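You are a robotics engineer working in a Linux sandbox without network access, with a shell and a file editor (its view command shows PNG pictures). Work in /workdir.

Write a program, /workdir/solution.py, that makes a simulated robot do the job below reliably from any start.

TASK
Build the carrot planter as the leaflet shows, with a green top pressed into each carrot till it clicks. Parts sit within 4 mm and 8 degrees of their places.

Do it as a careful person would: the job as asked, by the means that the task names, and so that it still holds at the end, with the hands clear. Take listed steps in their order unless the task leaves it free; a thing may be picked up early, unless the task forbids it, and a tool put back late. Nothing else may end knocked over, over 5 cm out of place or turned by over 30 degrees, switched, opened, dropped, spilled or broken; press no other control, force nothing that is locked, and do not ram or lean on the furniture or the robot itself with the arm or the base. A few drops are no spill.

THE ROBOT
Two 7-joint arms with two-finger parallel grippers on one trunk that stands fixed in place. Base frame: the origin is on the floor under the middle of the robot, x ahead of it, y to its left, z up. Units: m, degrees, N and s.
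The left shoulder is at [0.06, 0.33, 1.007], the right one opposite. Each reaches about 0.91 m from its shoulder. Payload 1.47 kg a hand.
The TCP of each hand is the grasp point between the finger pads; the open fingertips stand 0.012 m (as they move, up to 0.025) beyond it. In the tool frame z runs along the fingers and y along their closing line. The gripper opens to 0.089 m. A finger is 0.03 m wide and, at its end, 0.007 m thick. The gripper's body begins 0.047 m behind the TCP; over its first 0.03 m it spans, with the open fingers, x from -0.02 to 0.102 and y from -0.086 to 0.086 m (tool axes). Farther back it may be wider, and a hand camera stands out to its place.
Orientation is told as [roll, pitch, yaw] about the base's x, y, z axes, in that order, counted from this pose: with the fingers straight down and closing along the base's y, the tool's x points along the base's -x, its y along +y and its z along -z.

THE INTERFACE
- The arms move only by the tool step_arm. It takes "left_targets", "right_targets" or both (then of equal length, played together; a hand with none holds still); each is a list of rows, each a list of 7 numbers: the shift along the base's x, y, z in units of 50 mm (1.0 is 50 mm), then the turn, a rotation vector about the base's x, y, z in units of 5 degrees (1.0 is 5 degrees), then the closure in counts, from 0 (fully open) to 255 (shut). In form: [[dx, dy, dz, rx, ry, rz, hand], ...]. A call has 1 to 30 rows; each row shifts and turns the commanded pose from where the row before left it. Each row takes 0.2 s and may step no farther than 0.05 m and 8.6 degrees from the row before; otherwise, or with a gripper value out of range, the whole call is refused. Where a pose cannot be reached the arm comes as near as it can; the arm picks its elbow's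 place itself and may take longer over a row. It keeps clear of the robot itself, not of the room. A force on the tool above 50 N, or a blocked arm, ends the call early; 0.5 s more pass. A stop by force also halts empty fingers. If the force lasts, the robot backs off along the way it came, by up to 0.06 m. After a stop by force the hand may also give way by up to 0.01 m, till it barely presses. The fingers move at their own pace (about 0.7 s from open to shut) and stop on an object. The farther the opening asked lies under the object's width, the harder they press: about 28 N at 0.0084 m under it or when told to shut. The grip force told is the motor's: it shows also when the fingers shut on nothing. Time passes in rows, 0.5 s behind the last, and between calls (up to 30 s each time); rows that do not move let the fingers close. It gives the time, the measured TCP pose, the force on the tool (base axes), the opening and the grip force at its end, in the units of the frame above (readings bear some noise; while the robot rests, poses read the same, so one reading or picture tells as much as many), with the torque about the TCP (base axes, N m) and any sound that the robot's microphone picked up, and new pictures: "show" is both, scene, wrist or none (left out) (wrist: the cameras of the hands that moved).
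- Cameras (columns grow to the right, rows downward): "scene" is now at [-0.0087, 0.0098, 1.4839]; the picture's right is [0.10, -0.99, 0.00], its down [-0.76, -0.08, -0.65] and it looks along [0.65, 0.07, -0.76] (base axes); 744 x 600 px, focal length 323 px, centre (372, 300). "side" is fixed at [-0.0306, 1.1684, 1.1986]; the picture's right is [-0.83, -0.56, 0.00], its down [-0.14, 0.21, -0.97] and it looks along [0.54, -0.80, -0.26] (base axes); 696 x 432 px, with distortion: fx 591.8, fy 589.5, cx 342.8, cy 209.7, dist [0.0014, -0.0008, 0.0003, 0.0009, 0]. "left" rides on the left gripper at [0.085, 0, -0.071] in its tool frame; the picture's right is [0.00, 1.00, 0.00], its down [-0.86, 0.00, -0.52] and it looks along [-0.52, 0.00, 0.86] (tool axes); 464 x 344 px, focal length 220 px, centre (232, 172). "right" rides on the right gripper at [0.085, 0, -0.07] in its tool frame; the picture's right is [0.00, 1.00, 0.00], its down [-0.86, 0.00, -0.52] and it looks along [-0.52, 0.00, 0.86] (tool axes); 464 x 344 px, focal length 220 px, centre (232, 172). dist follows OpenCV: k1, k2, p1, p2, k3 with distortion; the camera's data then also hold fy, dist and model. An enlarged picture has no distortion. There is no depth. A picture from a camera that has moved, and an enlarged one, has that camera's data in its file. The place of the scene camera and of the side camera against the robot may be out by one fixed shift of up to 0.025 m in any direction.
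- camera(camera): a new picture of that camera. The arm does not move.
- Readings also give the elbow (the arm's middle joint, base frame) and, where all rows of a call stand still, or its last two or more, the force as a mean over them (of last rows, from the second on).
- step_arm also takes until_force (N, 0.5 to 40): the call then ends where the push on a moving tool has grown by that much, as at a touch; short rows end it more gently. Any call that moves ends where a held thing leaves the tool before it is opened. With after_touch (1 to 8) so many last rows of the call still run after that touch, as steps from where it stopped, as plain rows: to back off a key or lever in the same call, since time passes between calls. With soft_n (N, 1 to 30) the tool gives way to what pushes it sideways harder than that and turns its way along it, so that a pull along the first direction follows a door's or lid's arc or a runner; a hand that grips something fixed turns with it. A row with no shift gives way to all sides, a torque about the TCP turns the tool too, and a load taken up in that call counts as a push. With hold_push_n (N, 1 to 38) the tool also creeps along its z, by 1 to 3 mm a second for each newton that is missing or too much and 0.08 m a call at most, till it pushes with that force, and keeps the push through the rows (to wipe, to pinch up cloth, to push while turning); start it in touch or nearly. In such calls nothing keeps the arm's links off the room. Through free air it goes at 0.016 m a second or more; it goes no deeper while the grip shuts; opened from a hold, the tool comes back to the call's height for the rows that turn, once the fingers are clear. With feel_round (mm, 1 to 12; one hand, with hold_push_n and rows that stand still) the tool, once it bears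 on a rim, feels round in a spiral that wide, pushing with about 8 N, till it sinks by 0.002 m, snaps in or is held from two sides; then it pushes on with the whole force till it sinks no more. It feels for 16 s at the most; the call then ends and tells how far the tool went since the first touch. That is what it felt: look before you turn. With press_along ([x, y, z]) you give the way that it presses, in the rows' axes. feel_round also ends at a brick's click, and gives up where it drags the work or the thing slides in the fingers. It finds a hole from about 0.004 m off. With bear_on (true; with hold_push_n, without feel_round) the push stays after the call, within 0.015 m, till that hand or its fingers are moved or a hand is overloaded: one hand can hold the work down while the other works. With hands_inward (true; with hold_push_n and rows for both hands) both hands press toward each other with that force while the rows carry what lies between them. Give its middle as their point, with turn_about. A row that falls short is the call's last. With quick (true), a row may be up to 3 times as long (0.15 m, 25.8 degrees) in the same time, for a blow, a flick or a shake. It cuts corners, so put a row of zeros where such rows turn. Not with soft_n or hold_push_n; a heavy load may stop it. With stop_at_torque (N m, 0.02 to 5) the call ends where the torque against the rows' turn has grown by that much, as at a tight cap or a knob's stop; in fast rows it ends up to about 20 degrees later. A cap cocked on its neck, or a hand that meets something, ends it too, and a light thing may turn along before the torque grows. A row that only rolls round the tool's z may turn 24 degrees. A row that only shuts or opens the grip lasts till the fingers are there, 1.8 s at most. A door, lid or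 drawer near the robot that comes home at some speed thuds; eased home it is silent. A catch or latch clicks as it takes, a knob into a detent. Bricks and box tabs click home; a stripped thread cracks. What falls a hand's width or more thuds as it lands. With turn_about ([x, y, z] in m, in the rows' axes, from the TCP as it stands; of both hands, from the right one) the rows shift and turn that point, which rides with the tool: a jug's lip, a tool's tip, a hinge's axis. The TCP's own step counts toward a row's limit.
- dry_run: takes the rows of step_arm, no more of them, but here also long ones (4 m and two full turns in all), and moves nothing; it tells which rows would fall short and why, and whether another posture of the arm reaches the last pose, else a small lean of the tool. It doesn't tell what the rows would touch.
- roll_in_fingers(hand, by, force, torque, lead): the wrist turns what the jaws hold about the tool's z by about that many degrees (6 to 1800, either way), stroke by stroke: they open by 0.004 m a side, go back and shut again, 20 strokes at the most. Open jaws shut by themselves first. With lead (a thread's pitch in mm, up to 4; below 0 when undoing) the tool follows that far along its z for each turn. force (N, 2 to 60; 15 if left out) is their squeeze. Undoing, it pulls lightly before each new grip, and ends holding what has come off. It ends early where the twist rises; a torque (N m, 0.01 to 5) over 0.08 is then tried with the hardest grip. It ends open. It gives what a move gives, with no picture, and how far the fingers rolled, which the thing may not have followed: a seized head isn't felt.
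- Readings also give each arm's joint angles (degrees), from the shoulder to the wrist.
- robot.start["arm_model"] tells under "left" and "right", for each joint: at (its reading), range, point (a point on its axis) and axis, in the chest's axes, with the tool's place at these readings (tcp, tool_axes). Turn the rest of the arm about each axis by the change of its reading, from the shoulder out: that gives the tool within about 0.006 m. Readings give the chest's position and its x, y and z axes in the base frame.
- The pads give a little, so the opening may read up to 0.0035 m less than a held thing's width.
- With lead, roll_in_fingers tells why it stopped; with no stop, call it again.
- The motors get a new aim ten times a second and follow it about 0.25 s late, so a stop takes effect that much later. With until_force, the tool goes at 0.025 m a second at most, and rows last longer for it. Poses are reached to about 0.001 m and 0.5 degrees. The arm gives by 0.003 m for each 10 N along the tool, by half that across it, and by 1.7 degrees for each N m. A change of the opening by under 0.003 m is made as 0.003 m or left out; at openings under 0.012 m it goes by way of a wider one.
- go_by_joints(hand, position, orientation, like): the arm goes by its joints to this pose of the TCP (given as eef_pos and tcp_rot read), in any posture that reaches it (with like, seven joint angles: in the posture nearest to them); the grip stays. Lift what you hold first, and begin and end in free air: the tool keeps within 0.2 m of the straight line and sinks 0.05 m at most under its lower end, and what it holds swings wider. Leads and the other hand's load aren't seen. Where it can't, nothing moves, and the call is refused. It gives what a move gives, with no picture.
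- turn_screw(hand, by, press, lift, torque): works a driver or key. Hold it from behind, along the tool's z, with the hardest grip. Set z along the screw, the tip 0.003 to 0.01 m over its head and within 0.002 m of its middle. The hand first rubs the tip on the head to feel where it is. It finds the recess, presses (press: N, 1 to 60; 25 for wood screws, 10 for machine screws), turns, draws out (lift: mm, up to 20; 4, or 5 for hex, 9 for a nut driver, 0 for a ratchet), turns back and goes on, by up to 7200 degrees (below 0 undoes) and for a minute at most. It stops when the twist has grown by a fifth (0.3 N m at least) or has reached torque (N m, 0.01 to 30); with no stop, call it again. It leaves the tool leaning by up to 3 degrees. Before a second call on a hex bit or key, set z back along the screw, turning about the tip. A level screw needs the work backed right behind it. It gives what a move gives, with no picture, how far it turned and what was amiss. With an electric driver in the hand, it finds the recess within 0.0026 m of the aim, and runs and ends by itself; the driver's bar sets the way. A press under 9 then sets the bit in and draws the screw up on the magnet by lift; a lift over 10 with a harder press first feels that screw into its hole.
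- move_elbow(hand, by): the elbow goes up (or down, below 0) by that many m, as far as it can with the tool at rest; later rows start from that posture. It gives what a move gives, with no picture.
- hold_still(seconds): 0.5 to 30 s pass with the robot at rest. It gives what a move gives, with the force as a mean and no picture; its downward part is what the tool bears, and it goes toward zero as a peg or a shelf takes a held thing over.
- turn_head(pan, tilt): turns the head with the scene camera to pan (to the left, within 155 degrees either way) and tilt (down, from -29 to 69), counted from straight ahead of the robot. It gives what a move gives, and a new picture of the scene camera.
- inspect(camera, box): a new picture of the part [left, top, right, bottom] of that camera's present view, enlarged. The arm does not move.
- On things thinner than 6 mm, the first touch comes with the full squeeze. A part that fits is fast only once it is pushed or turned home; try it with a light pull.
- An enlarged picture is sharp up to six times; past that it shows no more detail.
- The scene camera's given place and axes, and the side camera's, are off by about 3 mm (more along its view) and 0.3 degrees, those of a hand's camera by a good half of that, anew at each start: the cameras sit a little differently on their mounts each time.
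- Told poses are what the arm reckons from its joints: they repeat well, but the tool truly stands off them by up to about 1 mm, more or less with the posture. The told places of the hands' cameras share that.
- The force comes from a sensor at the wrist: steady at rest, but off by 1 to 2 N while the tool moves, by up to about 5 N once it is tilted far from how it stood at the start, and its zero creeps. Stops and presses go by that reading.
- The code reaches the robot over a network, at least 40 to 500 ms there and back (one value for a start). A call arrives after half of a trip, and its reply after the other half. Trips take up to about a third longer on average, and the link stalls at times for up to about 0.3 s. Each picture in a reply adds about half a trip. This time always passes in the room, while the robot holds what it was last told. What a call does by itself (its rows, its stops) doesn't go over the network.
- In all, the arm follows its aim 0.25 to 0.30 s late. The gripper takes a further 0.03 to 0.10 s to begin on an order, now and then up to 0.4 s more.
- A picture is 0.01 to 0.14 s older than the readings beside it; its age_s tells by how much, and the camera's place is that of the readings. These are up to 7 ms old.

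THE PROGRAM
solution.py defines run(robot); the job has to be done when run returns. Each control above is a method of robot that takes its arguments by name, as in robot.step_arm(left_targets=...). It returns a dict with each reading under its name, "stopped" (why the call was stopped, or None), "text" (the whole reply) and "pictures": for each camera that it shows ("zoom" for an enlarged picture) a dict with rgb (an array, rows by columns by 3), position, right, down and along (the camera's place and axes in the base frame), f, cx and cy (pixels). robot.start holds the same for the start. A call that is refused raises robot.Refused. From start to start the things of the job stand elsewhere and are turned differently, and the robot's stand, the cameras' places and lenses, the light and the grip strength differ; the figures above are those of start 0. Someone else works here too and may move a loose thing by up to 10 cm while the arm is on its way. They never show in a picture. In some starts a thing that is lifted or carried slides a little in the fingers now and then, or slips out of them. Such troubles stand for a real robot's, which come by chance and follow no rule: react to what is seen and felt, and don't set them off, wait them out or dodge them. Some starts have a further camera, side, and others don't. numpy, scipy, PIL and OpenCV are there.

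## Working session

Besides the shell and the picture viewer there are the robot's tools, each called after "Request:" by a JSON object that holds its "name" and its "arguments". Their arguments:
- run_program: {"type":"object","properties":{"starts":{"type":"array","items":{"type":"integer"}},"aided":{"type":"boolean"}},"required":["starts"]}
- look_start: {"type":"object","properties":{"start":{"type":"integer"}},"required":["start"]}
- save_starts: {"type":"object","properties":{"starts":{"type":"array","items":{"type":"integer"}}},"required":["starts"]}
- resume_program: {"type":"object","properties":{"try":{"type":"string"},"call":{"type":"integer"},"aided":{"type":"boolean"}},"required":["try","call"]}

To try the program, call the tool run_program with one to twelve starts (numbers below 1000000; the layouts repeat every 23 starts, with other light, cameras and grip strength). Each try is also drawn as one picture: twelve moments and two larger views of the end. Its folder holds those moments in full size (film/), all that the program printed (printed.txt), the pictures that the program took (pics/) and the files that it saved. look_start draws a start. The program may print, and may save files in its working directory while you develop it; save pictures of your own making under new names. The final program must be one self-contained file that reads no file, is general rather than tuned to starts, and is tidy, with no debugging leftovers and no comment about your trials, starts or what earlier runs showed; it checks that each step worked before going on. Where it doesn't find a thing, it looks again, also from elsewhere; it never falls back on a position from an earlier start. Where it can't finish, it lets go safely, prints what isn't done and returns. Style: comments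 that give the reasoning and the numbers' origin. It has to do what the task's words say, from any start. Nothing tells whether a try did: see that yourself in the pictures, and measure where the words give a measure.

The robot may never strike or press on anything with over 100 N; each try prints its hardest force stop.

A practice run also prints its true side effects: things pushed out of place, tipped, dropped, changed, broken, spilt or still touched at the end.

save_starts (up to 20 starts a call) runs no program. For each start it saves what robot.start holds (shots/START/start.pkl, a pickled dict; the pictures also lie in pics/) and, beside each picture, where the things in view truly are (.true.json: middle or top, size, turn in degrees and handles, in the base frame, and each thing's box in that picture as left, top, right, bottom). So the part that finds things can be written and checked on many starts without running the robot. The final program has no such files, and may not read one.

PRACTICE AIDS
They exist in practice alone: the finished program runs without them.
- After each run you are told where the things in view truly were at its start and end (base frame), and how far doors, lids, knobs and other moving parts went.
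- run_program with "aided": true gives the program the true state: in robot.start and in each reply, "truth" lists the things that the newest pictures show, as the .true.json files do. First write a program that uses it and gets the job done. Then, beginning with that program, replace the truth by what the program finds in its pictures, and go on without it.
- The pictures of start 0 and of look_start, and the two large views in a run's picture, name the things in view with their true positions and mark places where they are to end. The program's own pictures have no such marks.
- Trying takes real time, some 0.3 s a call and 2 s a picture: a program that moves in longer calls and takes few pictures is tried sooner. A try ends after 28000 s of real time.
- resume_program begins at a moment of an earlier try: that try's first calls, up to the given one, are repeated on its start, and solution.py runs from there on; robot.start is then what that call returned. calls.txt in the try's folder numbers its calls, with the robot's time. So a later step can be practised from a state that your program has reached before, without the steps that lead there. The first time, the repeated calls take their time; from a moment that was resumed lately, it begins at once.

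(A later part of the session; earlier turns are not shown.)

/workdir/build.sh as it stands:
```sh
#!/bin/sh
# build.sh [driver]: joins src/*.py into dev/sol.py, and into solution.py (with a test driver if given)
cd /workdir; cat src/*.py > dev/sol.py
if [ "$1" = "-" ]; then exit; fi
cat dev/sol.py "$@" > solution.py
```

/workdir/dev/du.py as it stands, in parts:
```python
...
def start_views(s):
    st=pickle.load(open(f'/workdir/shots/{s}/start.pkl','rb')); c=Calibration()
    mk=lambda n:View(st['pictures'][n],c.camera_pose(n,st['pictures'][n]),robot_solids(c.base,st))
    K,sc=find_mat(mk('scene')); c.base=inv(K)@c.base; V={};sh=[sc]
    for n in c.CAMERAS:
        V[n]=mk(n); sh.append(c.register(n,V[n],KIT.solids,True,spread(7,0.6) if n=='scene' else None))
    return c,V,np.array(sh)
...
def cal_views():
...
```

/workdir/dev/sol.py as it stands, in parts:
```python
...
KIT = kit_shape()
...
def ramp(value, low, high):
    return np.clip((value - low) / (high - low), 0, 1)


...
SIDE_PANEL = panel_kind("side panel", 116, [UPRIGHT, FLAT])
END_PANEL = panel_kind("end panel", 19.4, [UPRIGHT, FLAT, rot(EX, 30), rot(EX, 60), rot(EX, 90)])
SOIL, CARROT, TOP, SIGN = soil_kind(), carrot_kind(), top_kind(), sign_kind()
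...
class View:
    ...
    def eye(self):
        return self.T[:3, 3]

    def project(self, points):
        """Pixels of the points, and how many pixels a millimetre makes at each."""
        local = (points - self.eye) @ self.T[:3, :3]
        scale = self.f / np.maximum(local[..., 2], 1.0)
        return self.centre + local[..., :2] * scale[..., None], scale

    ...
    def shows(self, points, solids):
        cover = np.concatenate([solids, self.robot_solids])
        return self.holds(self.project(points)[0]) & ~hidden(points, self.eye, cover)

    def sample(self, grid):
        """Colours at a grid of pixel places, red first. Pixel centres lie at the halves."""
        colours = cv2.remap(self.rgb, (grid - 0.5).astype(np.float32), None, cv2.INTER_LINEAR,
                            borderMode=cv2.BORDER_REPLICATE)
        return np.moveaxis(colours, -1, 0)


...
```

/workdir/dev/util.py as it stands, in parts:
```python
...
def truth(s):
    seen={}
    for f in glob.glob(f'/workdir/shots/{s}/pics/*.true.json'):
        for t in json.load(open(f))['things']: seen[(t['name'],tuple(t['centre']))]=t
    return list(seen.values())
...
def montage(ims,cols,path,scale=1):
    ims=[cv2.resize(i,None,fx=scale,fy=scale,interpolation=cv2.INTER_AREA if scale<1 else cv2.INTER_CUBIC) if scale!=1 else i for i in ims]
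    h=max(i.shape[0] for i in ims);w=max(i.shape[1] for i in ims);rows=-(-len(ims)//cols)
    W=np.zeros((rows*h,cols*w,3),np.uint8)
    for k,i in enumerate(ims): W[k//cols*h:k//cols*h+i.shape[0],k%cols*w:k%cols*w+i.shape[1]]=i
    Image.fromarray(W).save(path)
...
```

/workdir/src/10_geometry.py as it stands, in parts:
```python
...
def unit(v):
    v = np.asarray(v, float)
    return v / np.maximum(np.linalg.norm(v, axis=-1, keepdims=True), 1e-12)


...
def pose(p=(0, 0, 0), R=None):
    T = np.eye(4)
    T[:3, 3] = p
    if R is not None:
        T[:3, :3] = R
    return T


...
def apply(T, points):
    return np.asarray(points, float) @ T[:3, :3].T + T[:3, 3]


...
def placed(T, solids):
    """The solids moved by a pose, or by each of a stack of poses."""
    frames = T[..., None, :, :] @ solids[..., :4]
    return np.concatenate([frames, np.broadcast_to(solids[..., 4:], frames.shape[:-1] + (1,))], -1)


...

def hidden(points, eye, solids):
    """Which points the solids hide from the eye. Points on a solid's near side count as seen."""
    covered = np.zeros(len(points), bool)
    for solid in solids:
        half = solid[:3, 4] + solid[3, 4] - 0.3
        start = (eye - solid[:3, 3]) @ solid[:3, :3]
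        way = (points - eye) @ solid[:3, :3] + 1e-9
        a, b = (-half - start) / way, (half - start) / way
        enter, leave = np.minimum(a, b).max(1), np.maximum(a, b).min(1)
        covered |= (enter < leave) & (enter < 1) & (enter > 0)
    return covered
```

View /workdir/pics/m1.png

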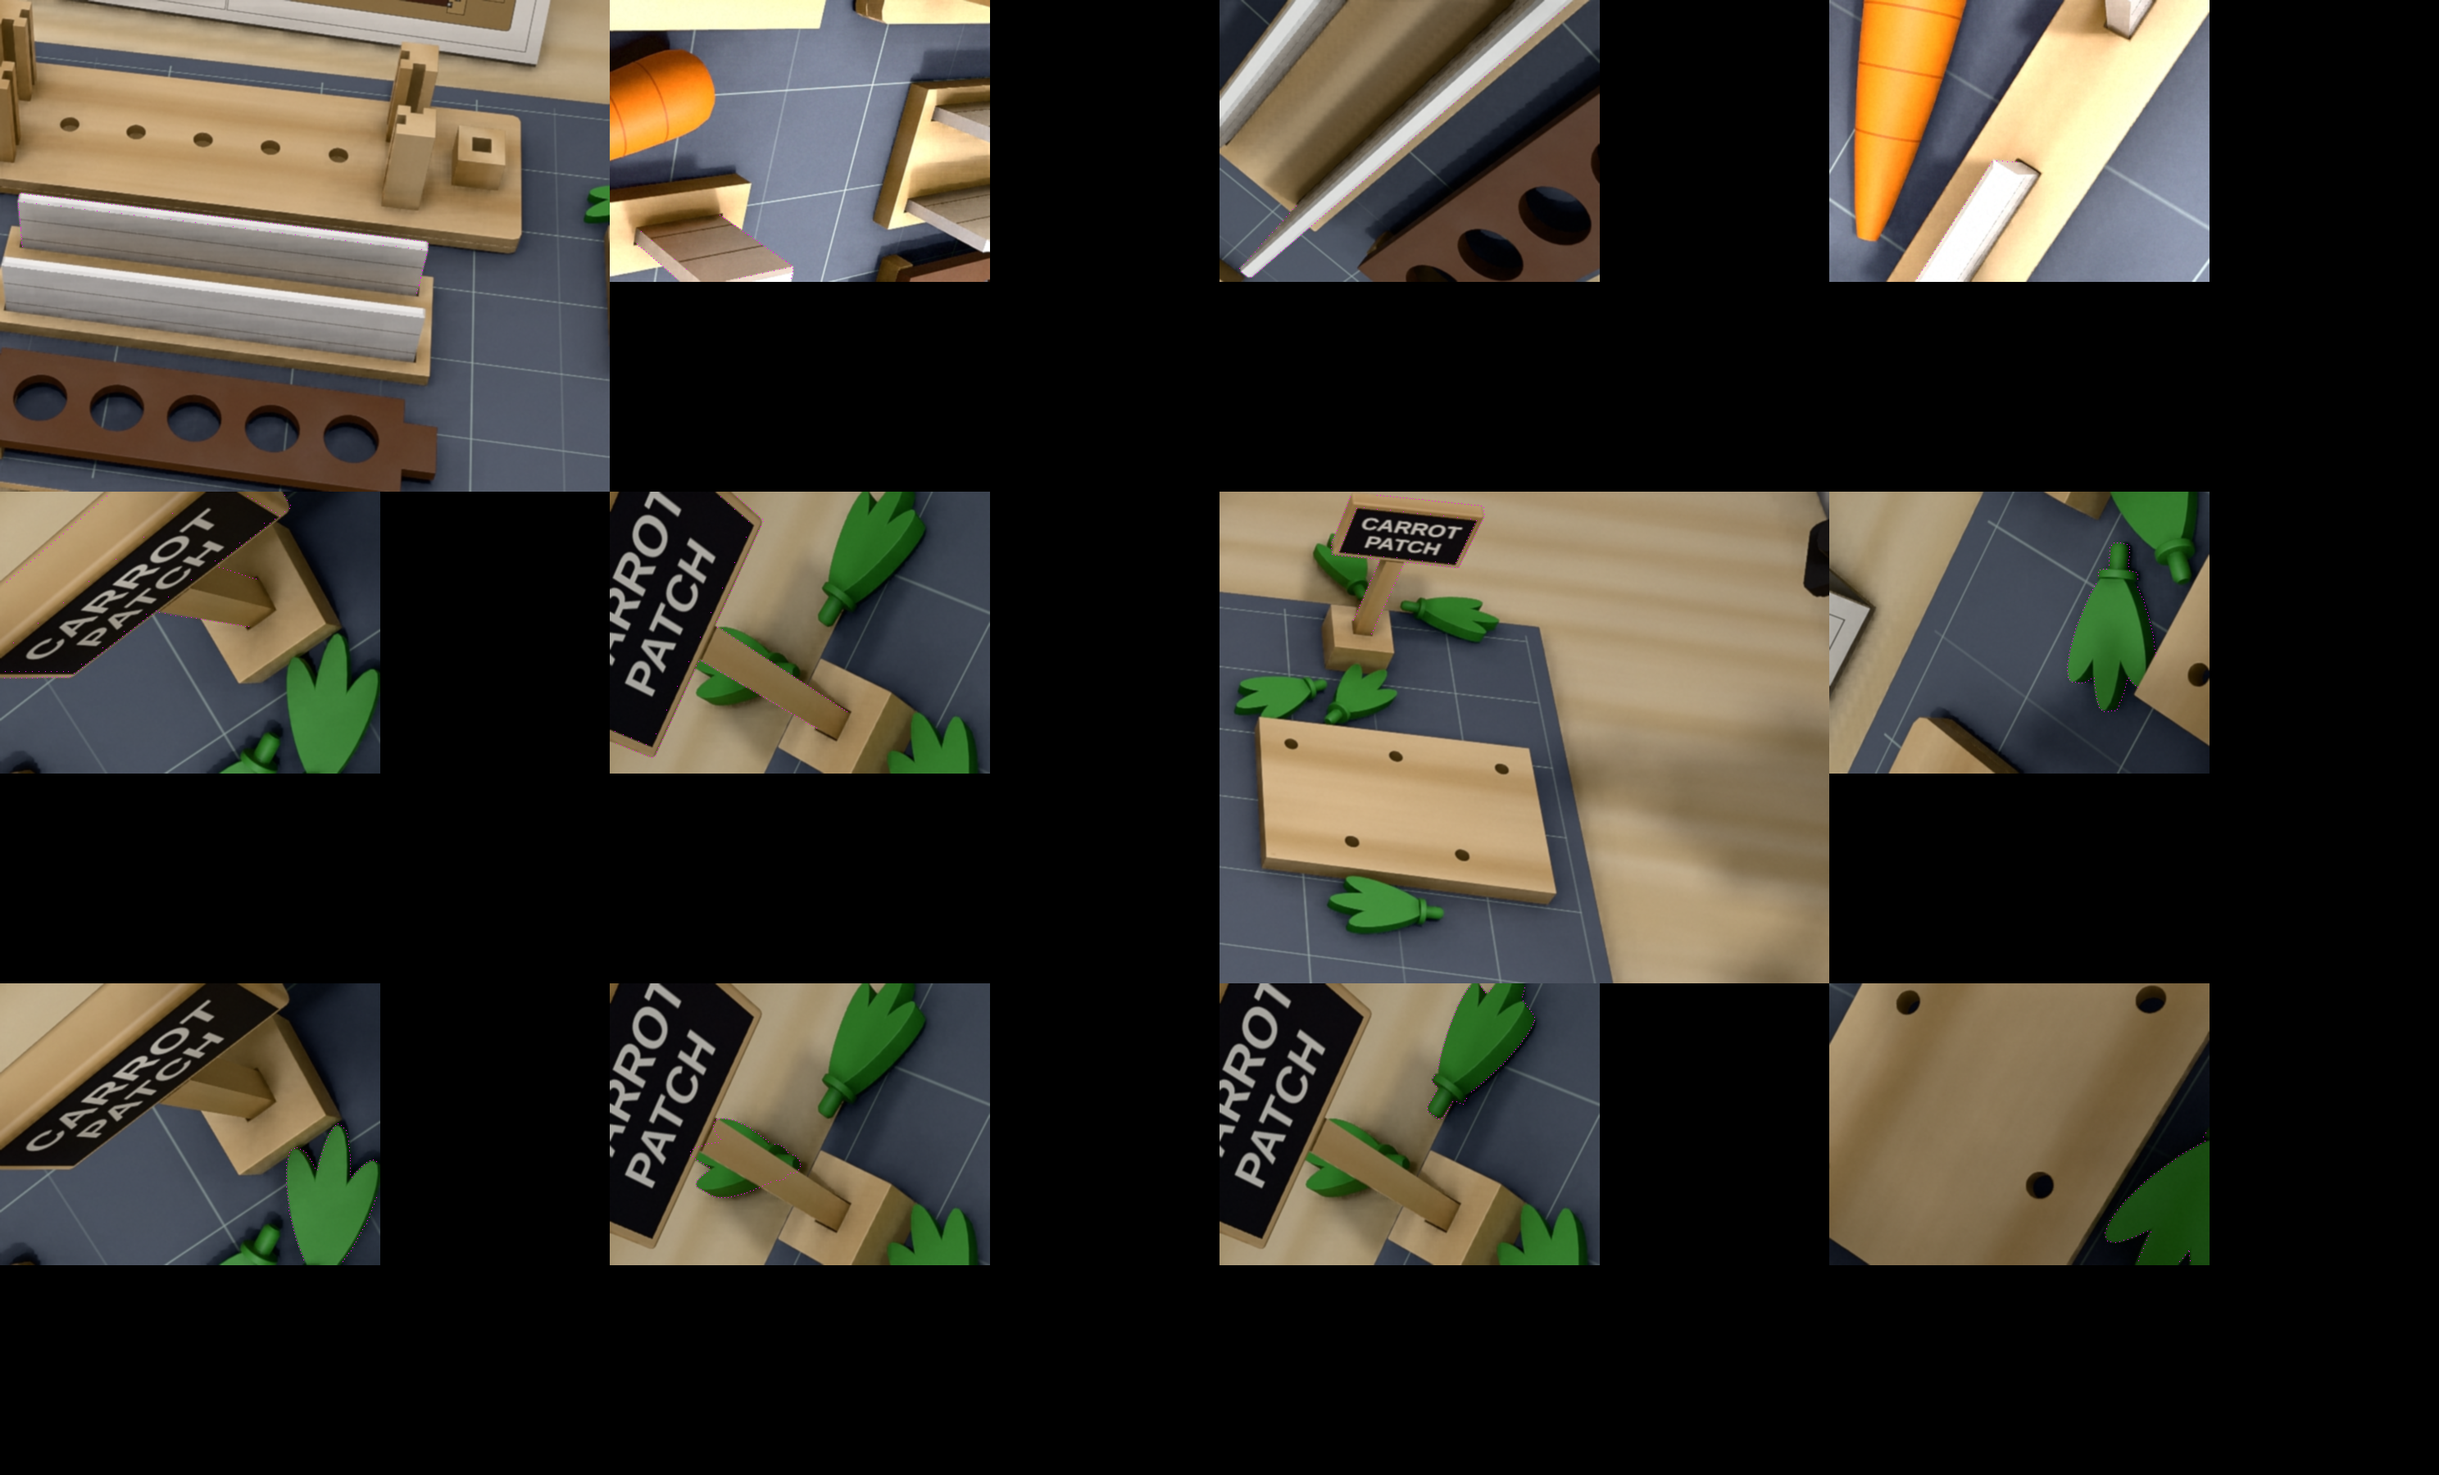

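```bash
cd /workdir
python - <<'E'
s=open('/workdir/src/10_geometry.py').read()
a=s.index('def hidden(')
s=s[:a]+'''def first_hit(eye, rays, solids):
    """How far each ray from the eye gets before it meets a solid. Rounded solids count as square here."""
    reach = np.full(len(rays), 1e4)
    for solid in solids:
        half, offset = solid[:3, 4] + solid[3, 4] - 0.3, eye - solid[:3, 3]
        clear = offset @ offset - half @ half
        near = np.flatnonzero(-rays @ offset > np.sqrt(clear)) if clear > 0 else np.arange(len(rays))
        start, way = (offset @ solid[:3, :3])[:, None], solid[:3, :3].T @ rays[near].T + 1e-9
        a, b = (-half[:, None] - start) / way, (half[:, None] - start) / way
        enter, leave = np.minimum(a, b).max(0), np.maximum(a, b).min(0)
        reach[near] = np.where((enter < leave) & (enter > 0), np.minimum(enter, reach[near]), reach[near])
    return reach


def hidden(points, eye, solids):
    """Which points the solids hide from the eye. Points on a solid's near side count as seen."""
    return first_hit(eye, unit(points - eye), solids) < np.linalg.norm(points - eye, axis=1)


'''
open('/workdir/src/10_geometry.py','w').write(s)
E
./build.sh - && cd dev && cat > c4.py <<'E'
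from du import *
import os
from scipy.spatial import ConvexHull
rng=np.random.default_rng(0)
out=[]
for s in sorted(map(int,os.listdir('../shots'))):
    c,V,sh=start_views(s); th=truth(s)
    fixed=[(SIDE_PANEL,pose((-92,0,0))),(SIDE_PANEL,pose((-138,0,0))),(SOIL,pose((-202.3,0,12))),(SIGN,pose((45,-290,0))),(END_PANEL,pose((-130,250,0))),(END_PANEL,pose((-130,330,0)))]
    S=np.concatenate([KIT.solids]+[placed(T,k.solids) for k,T in fixed])
    U=lambda lo,hi,n=300:rng.uniform(lo,hi,(n,3))
    P={'mat':U((-240,-400,0),(80,400,0),1500),'table':np.vstack([U((-270,420,-8),(300,600,-8)),U((-270,-590,-8),(300,-420,-8))]),
       'wood':np.vstack([U((-45,-170,16),(45,170,16)),U((-47.5,230,5),(-47.5,380,28),100),U((-120,-380,12),(-30,-230,12))]),
       'panel':np.vstack([U((x,-110,15),(x,110,50)) for x in (-141,-135,-95,-89)]),
       'soil':np.vstack([U((x-3,-105,20),(x+3,105,20)) for x in (-224,-180)]),
       'sign':U((41,-320,91),(41,-260,121)),
       'carrot':np.vstack([apply(c.base,np.array(t['centre'])*1000)+U((-5,-5,-3),(5,5,5),40) for t in th if t['name']=='wooden carrot']),
       'top':np.vstack([apply(c.base,np.array(t['centre'])*1000)+U((-4,-4,0),(4,4,3),40) for t in th if t['name']=='carrot top'])}
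    for n,v in V.items():
        d={}
        for k,p in P.items():
            p=p[v.shows(p,S)]
            if len(p)>10: d[k]=v.sample(v.project(p)[0][None])[:,0].T
        out.append((s,n,d))
pickle.dump(out,open('colours.pkl','wb'))
for k in P:
    for norm in (0,1):
        A=[]
        for s,n,d in out:
            if k in d:
                x=d[k]/(np.median(d['mat'],0) if norm else 1)
                A.append(np.median(np.column_stack([x[:,1]/x[:,0],x[:,2]/x[:,0],x[:,1]]),0))
        A=np.array(A);print(k,norm,*[f"{n} {np.percentile(A[:,i],[0,10,50,90,100])}" for i,n in enumerate(('g/r','b/r','g'))])
E
python c4.py
```

```text
mat 0 g/r [0.99 1.03 1.1  1.17 1.34] b/r [1.03 1.12 1.24 1.38 1.65] g [ 52.95  68.9   81.71  98.84 113.63]
mat 1 g/r [0.96 0.99 1.01 1.03 1.1 ] b/r [1.   1.02 1.07 1.16 1.42] g [1. 1. 1. 1. 1.]
table 0 g/r [0.83 0.86 0.9  0.95 1.03] b/r [0.6  0.65 0.71 0.78 0.87] g [121.31 145.14 169.7  199.52 245.61]
table 1 g/r [0.74 0.8  0.82 0.85 0.91] b/r [0.53 0.58 0.61 0.66 1.02] g [1.62 1.88 2.05 2.37 2.6 ]
wood 0 g/r [0.76 0.81 0.84 0.88 1.37] b/r [0.42 0.54 0.59 0.65 0.84] g [ 21.72 124.98 147.08 182.1  201.97]
wood 1 g/r [0.7  0.75 0.77 0.79 1.32] b/r [0.4  0.48 0.52 0.55 1.15] g [0.25 1.66 1.84 2.07 2.39]
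panel 0 g/r [0.89 0.93 0.97 1.02 1.14] b/r [0.78 0.84 0.92 1.01 1.18] g [104.34 117.94 131.22 156.95 170.21]
panel 1 g/r [0.81 0.88 0.89 0.91 0.98] b/r [0.68 0.76 0.8  0.85 1.36] g [1.29 1.49 1.65 1.79 2.04]
soil 0 g/r [0.63 0.67 0.72 0.77 0.88] b/r [0.36 0.45 0.53 0.63 0.78] g [ 48.11  58.97  71.16  90.81 101.99]
soil 1 g/r [0.56 0.63 0.66 0.69 0.73] b/r [0.31 0.41 0.46 0.53 0.76] g [0.69 0.81 0.89 0.97 1.04]
sign 0 g/r [0.6  0.86 0.95 1.02 1.12] b/r [0.25 0.72 0.84 0.95 1.09] g [  9.24  34.26  57.72  79.13 107.37]
sign 1 g/r [0.55 0.8  0.86 0.9  0.91] b/r [0.22 0.63 0.74 0.8  0.85] g [0.11 0.46 0.7  0.91 0.94]
carrot 0 g/r [0.47 0.5  0.52 0.55 0.66] b/r [0.07 0.11 0.15 0.22 0.34] g [ 76.22  95.74 108.34 127.14 147.94]
carrot 1 g/r [0.42 0.46 0.48 0.51 0.58] b/r [0.05 0.1  0.13 0.19 0.29] g [0.92 1.2  1.34 1.51 1.79]
top 0 g/r [1.91 2.06 2.35 2.76 3.15] b/r [0.55 0.65 0.77 0.96 1.24] g [ 61.26  95.18 114.94 144.94 181.47]
top 1 g/r [1.75 1.92 2.17 2.46 2.57] b/r [0.5  0.59 0.68 0.77 0.88] g [1.05 1.22 1.42 1.65 1.81]
```

```bash
cd /workdir/dev && cat > c5.py <<'E'
from du import *
V,B=cal_views()
def orange(r, g, b): return ramp(g / r, 0.66, 0.58) * ramp(b / r, 0.34, 0.24) * ramp(r, 45, 75)
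def green(r, g, b): return ramp(g / (np.maximum(r, b) + 3), 1.15, 1.4)
def white(r, g, b): return ramp(b / r, 0.65, 0.73) * ramp(b / r, 0.99, 0.91) * ramp(r, 60, 90)
def brown(r, g, b): return ramp(g / r, 0.80, 0.74) * ramp((g - b) / np.maximum(r - b, 1), 0.50, 0.42) * ramp(b / r, 0.22, 0.32)
def black(r, g, b): return ramp(np.maximum(r, b), 45, 28)
def gains(vs):
    p=np.random.default_rng(0).uniform((-240,-400,0),(80,400,0),(3000,3));c=[]
    for v in vs:
        q=p[v.shows(p,KIT.solids)]; c.append(v.sample(v.project(q)[0][None])[:,0].T)
    return 80/np.median(np.vstack(c),0)
gl,gr,gs=gains([V[i] for i in (2,9,15,22,35)]),gains([V[i] for i in (62,69,76,96)]),gains([V[115]])
print(gl,gr,gs)
L=[(V[i],gl) for i in (15,29,46)]+[(V[i],gr) for i in (76,96)]+[(V[117],gs)]
for s in (12,25):
    c,W,_=start_views(s); L+=[(W[n],gains([W[n]])) for n in ('left','right')]
ims=[]
for v,g in L:
    x=np.moveaxis(v.rgb*g,-1,0)
    m=sum(f(*x)[...,None]*np.array(c) for f,c in ((orange,(255,128,0)),(green,(0,255,0)),(white,(255,255,255)),(brown,(160,0,0)),(black,(0,0,255))))
    ims+=[cv2.resize(np.clip(a,0,255).astype(np.uint8),(348,258),interpolation=cv2.INTER_AREA) for a in (v.rgb,m)]
montage(ims,4,'/workdir/pics/m1.png')
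E
python c5.py
```

```text
[0.79 0.8  0.78] [1.57 1.33 1.36] [1.17 1.12 1.04]
```

View /workdir/pics/m1.png

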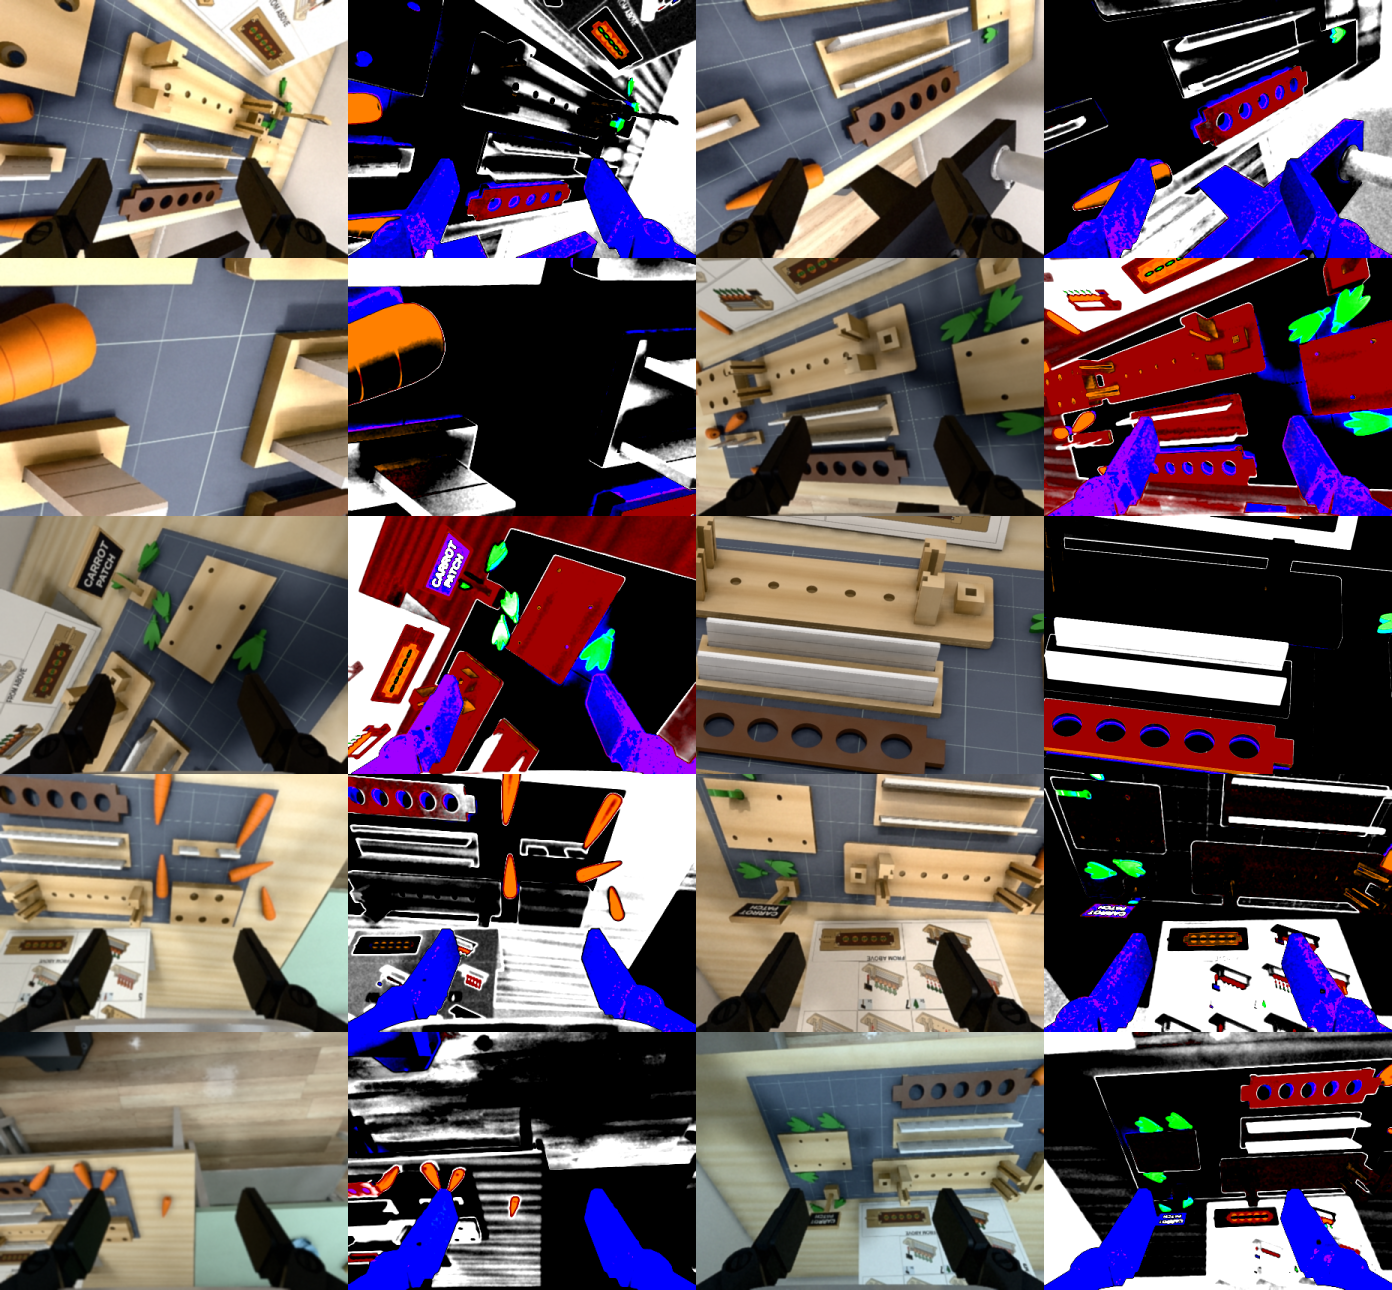

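```bash
cd /workdir/dev && python - <<'E'
s=open('c5.py').read()
a=s.index('def orange');b=s.index('gl,gr,gs=')
s=s[:a]+'''def orange(r, g, b): return ramp(g / r - 0.12 * ramp(g, 100, 130), 0.66, 0.58) * ramp(b / g, 0.56, 0.44) * ramp(r, 45, 75)
def green(r, g, b): return ramp(g / (np.maximum(r, b) + 3), 1.15, 1.4)
def white(r, g, b): return ramp(b / r, 0.75, 0.83) * ramp(b / r - r / 800, 1.02, 0.92) * ramp(r, 65, 95)
def brown(r, g, b): return ramp(g / np.cbrt(r * r * b), 0.97, 0.93) * ramp(b / r, 0.22, 0.32) * ramp(b / r, 0.9, 0.8)
def black(r, g, b): return ramp(np.maximum(r, b), 45, 28)
def gains(vs):
    p=np.vstack([np.random.default_rng(0).uniform((x-a,y-b,z),(x+a,y+b,z),(int(a*b/30),3)) for x,y,a,b,z in BLOCKS]);c=[]
    for v in vs:
        q=p[v.shows(p,KIT.solids)]; c.append(v.sample(v.project(q)[0][None])[:,0].T)
    c=np.vstack(c); c=c[c[:,0]<=max(250,np.percentile(c[:,0],15))]
    return np.array([175,147,103])/np.median(c,0)
'''+s[b:]
open('c5.py','w').write(s)
E
python c5.py
```

```text
[0.91 0.9  0.89] [1.23 1.21 1.18] [1.06 1.08 1.03]
```

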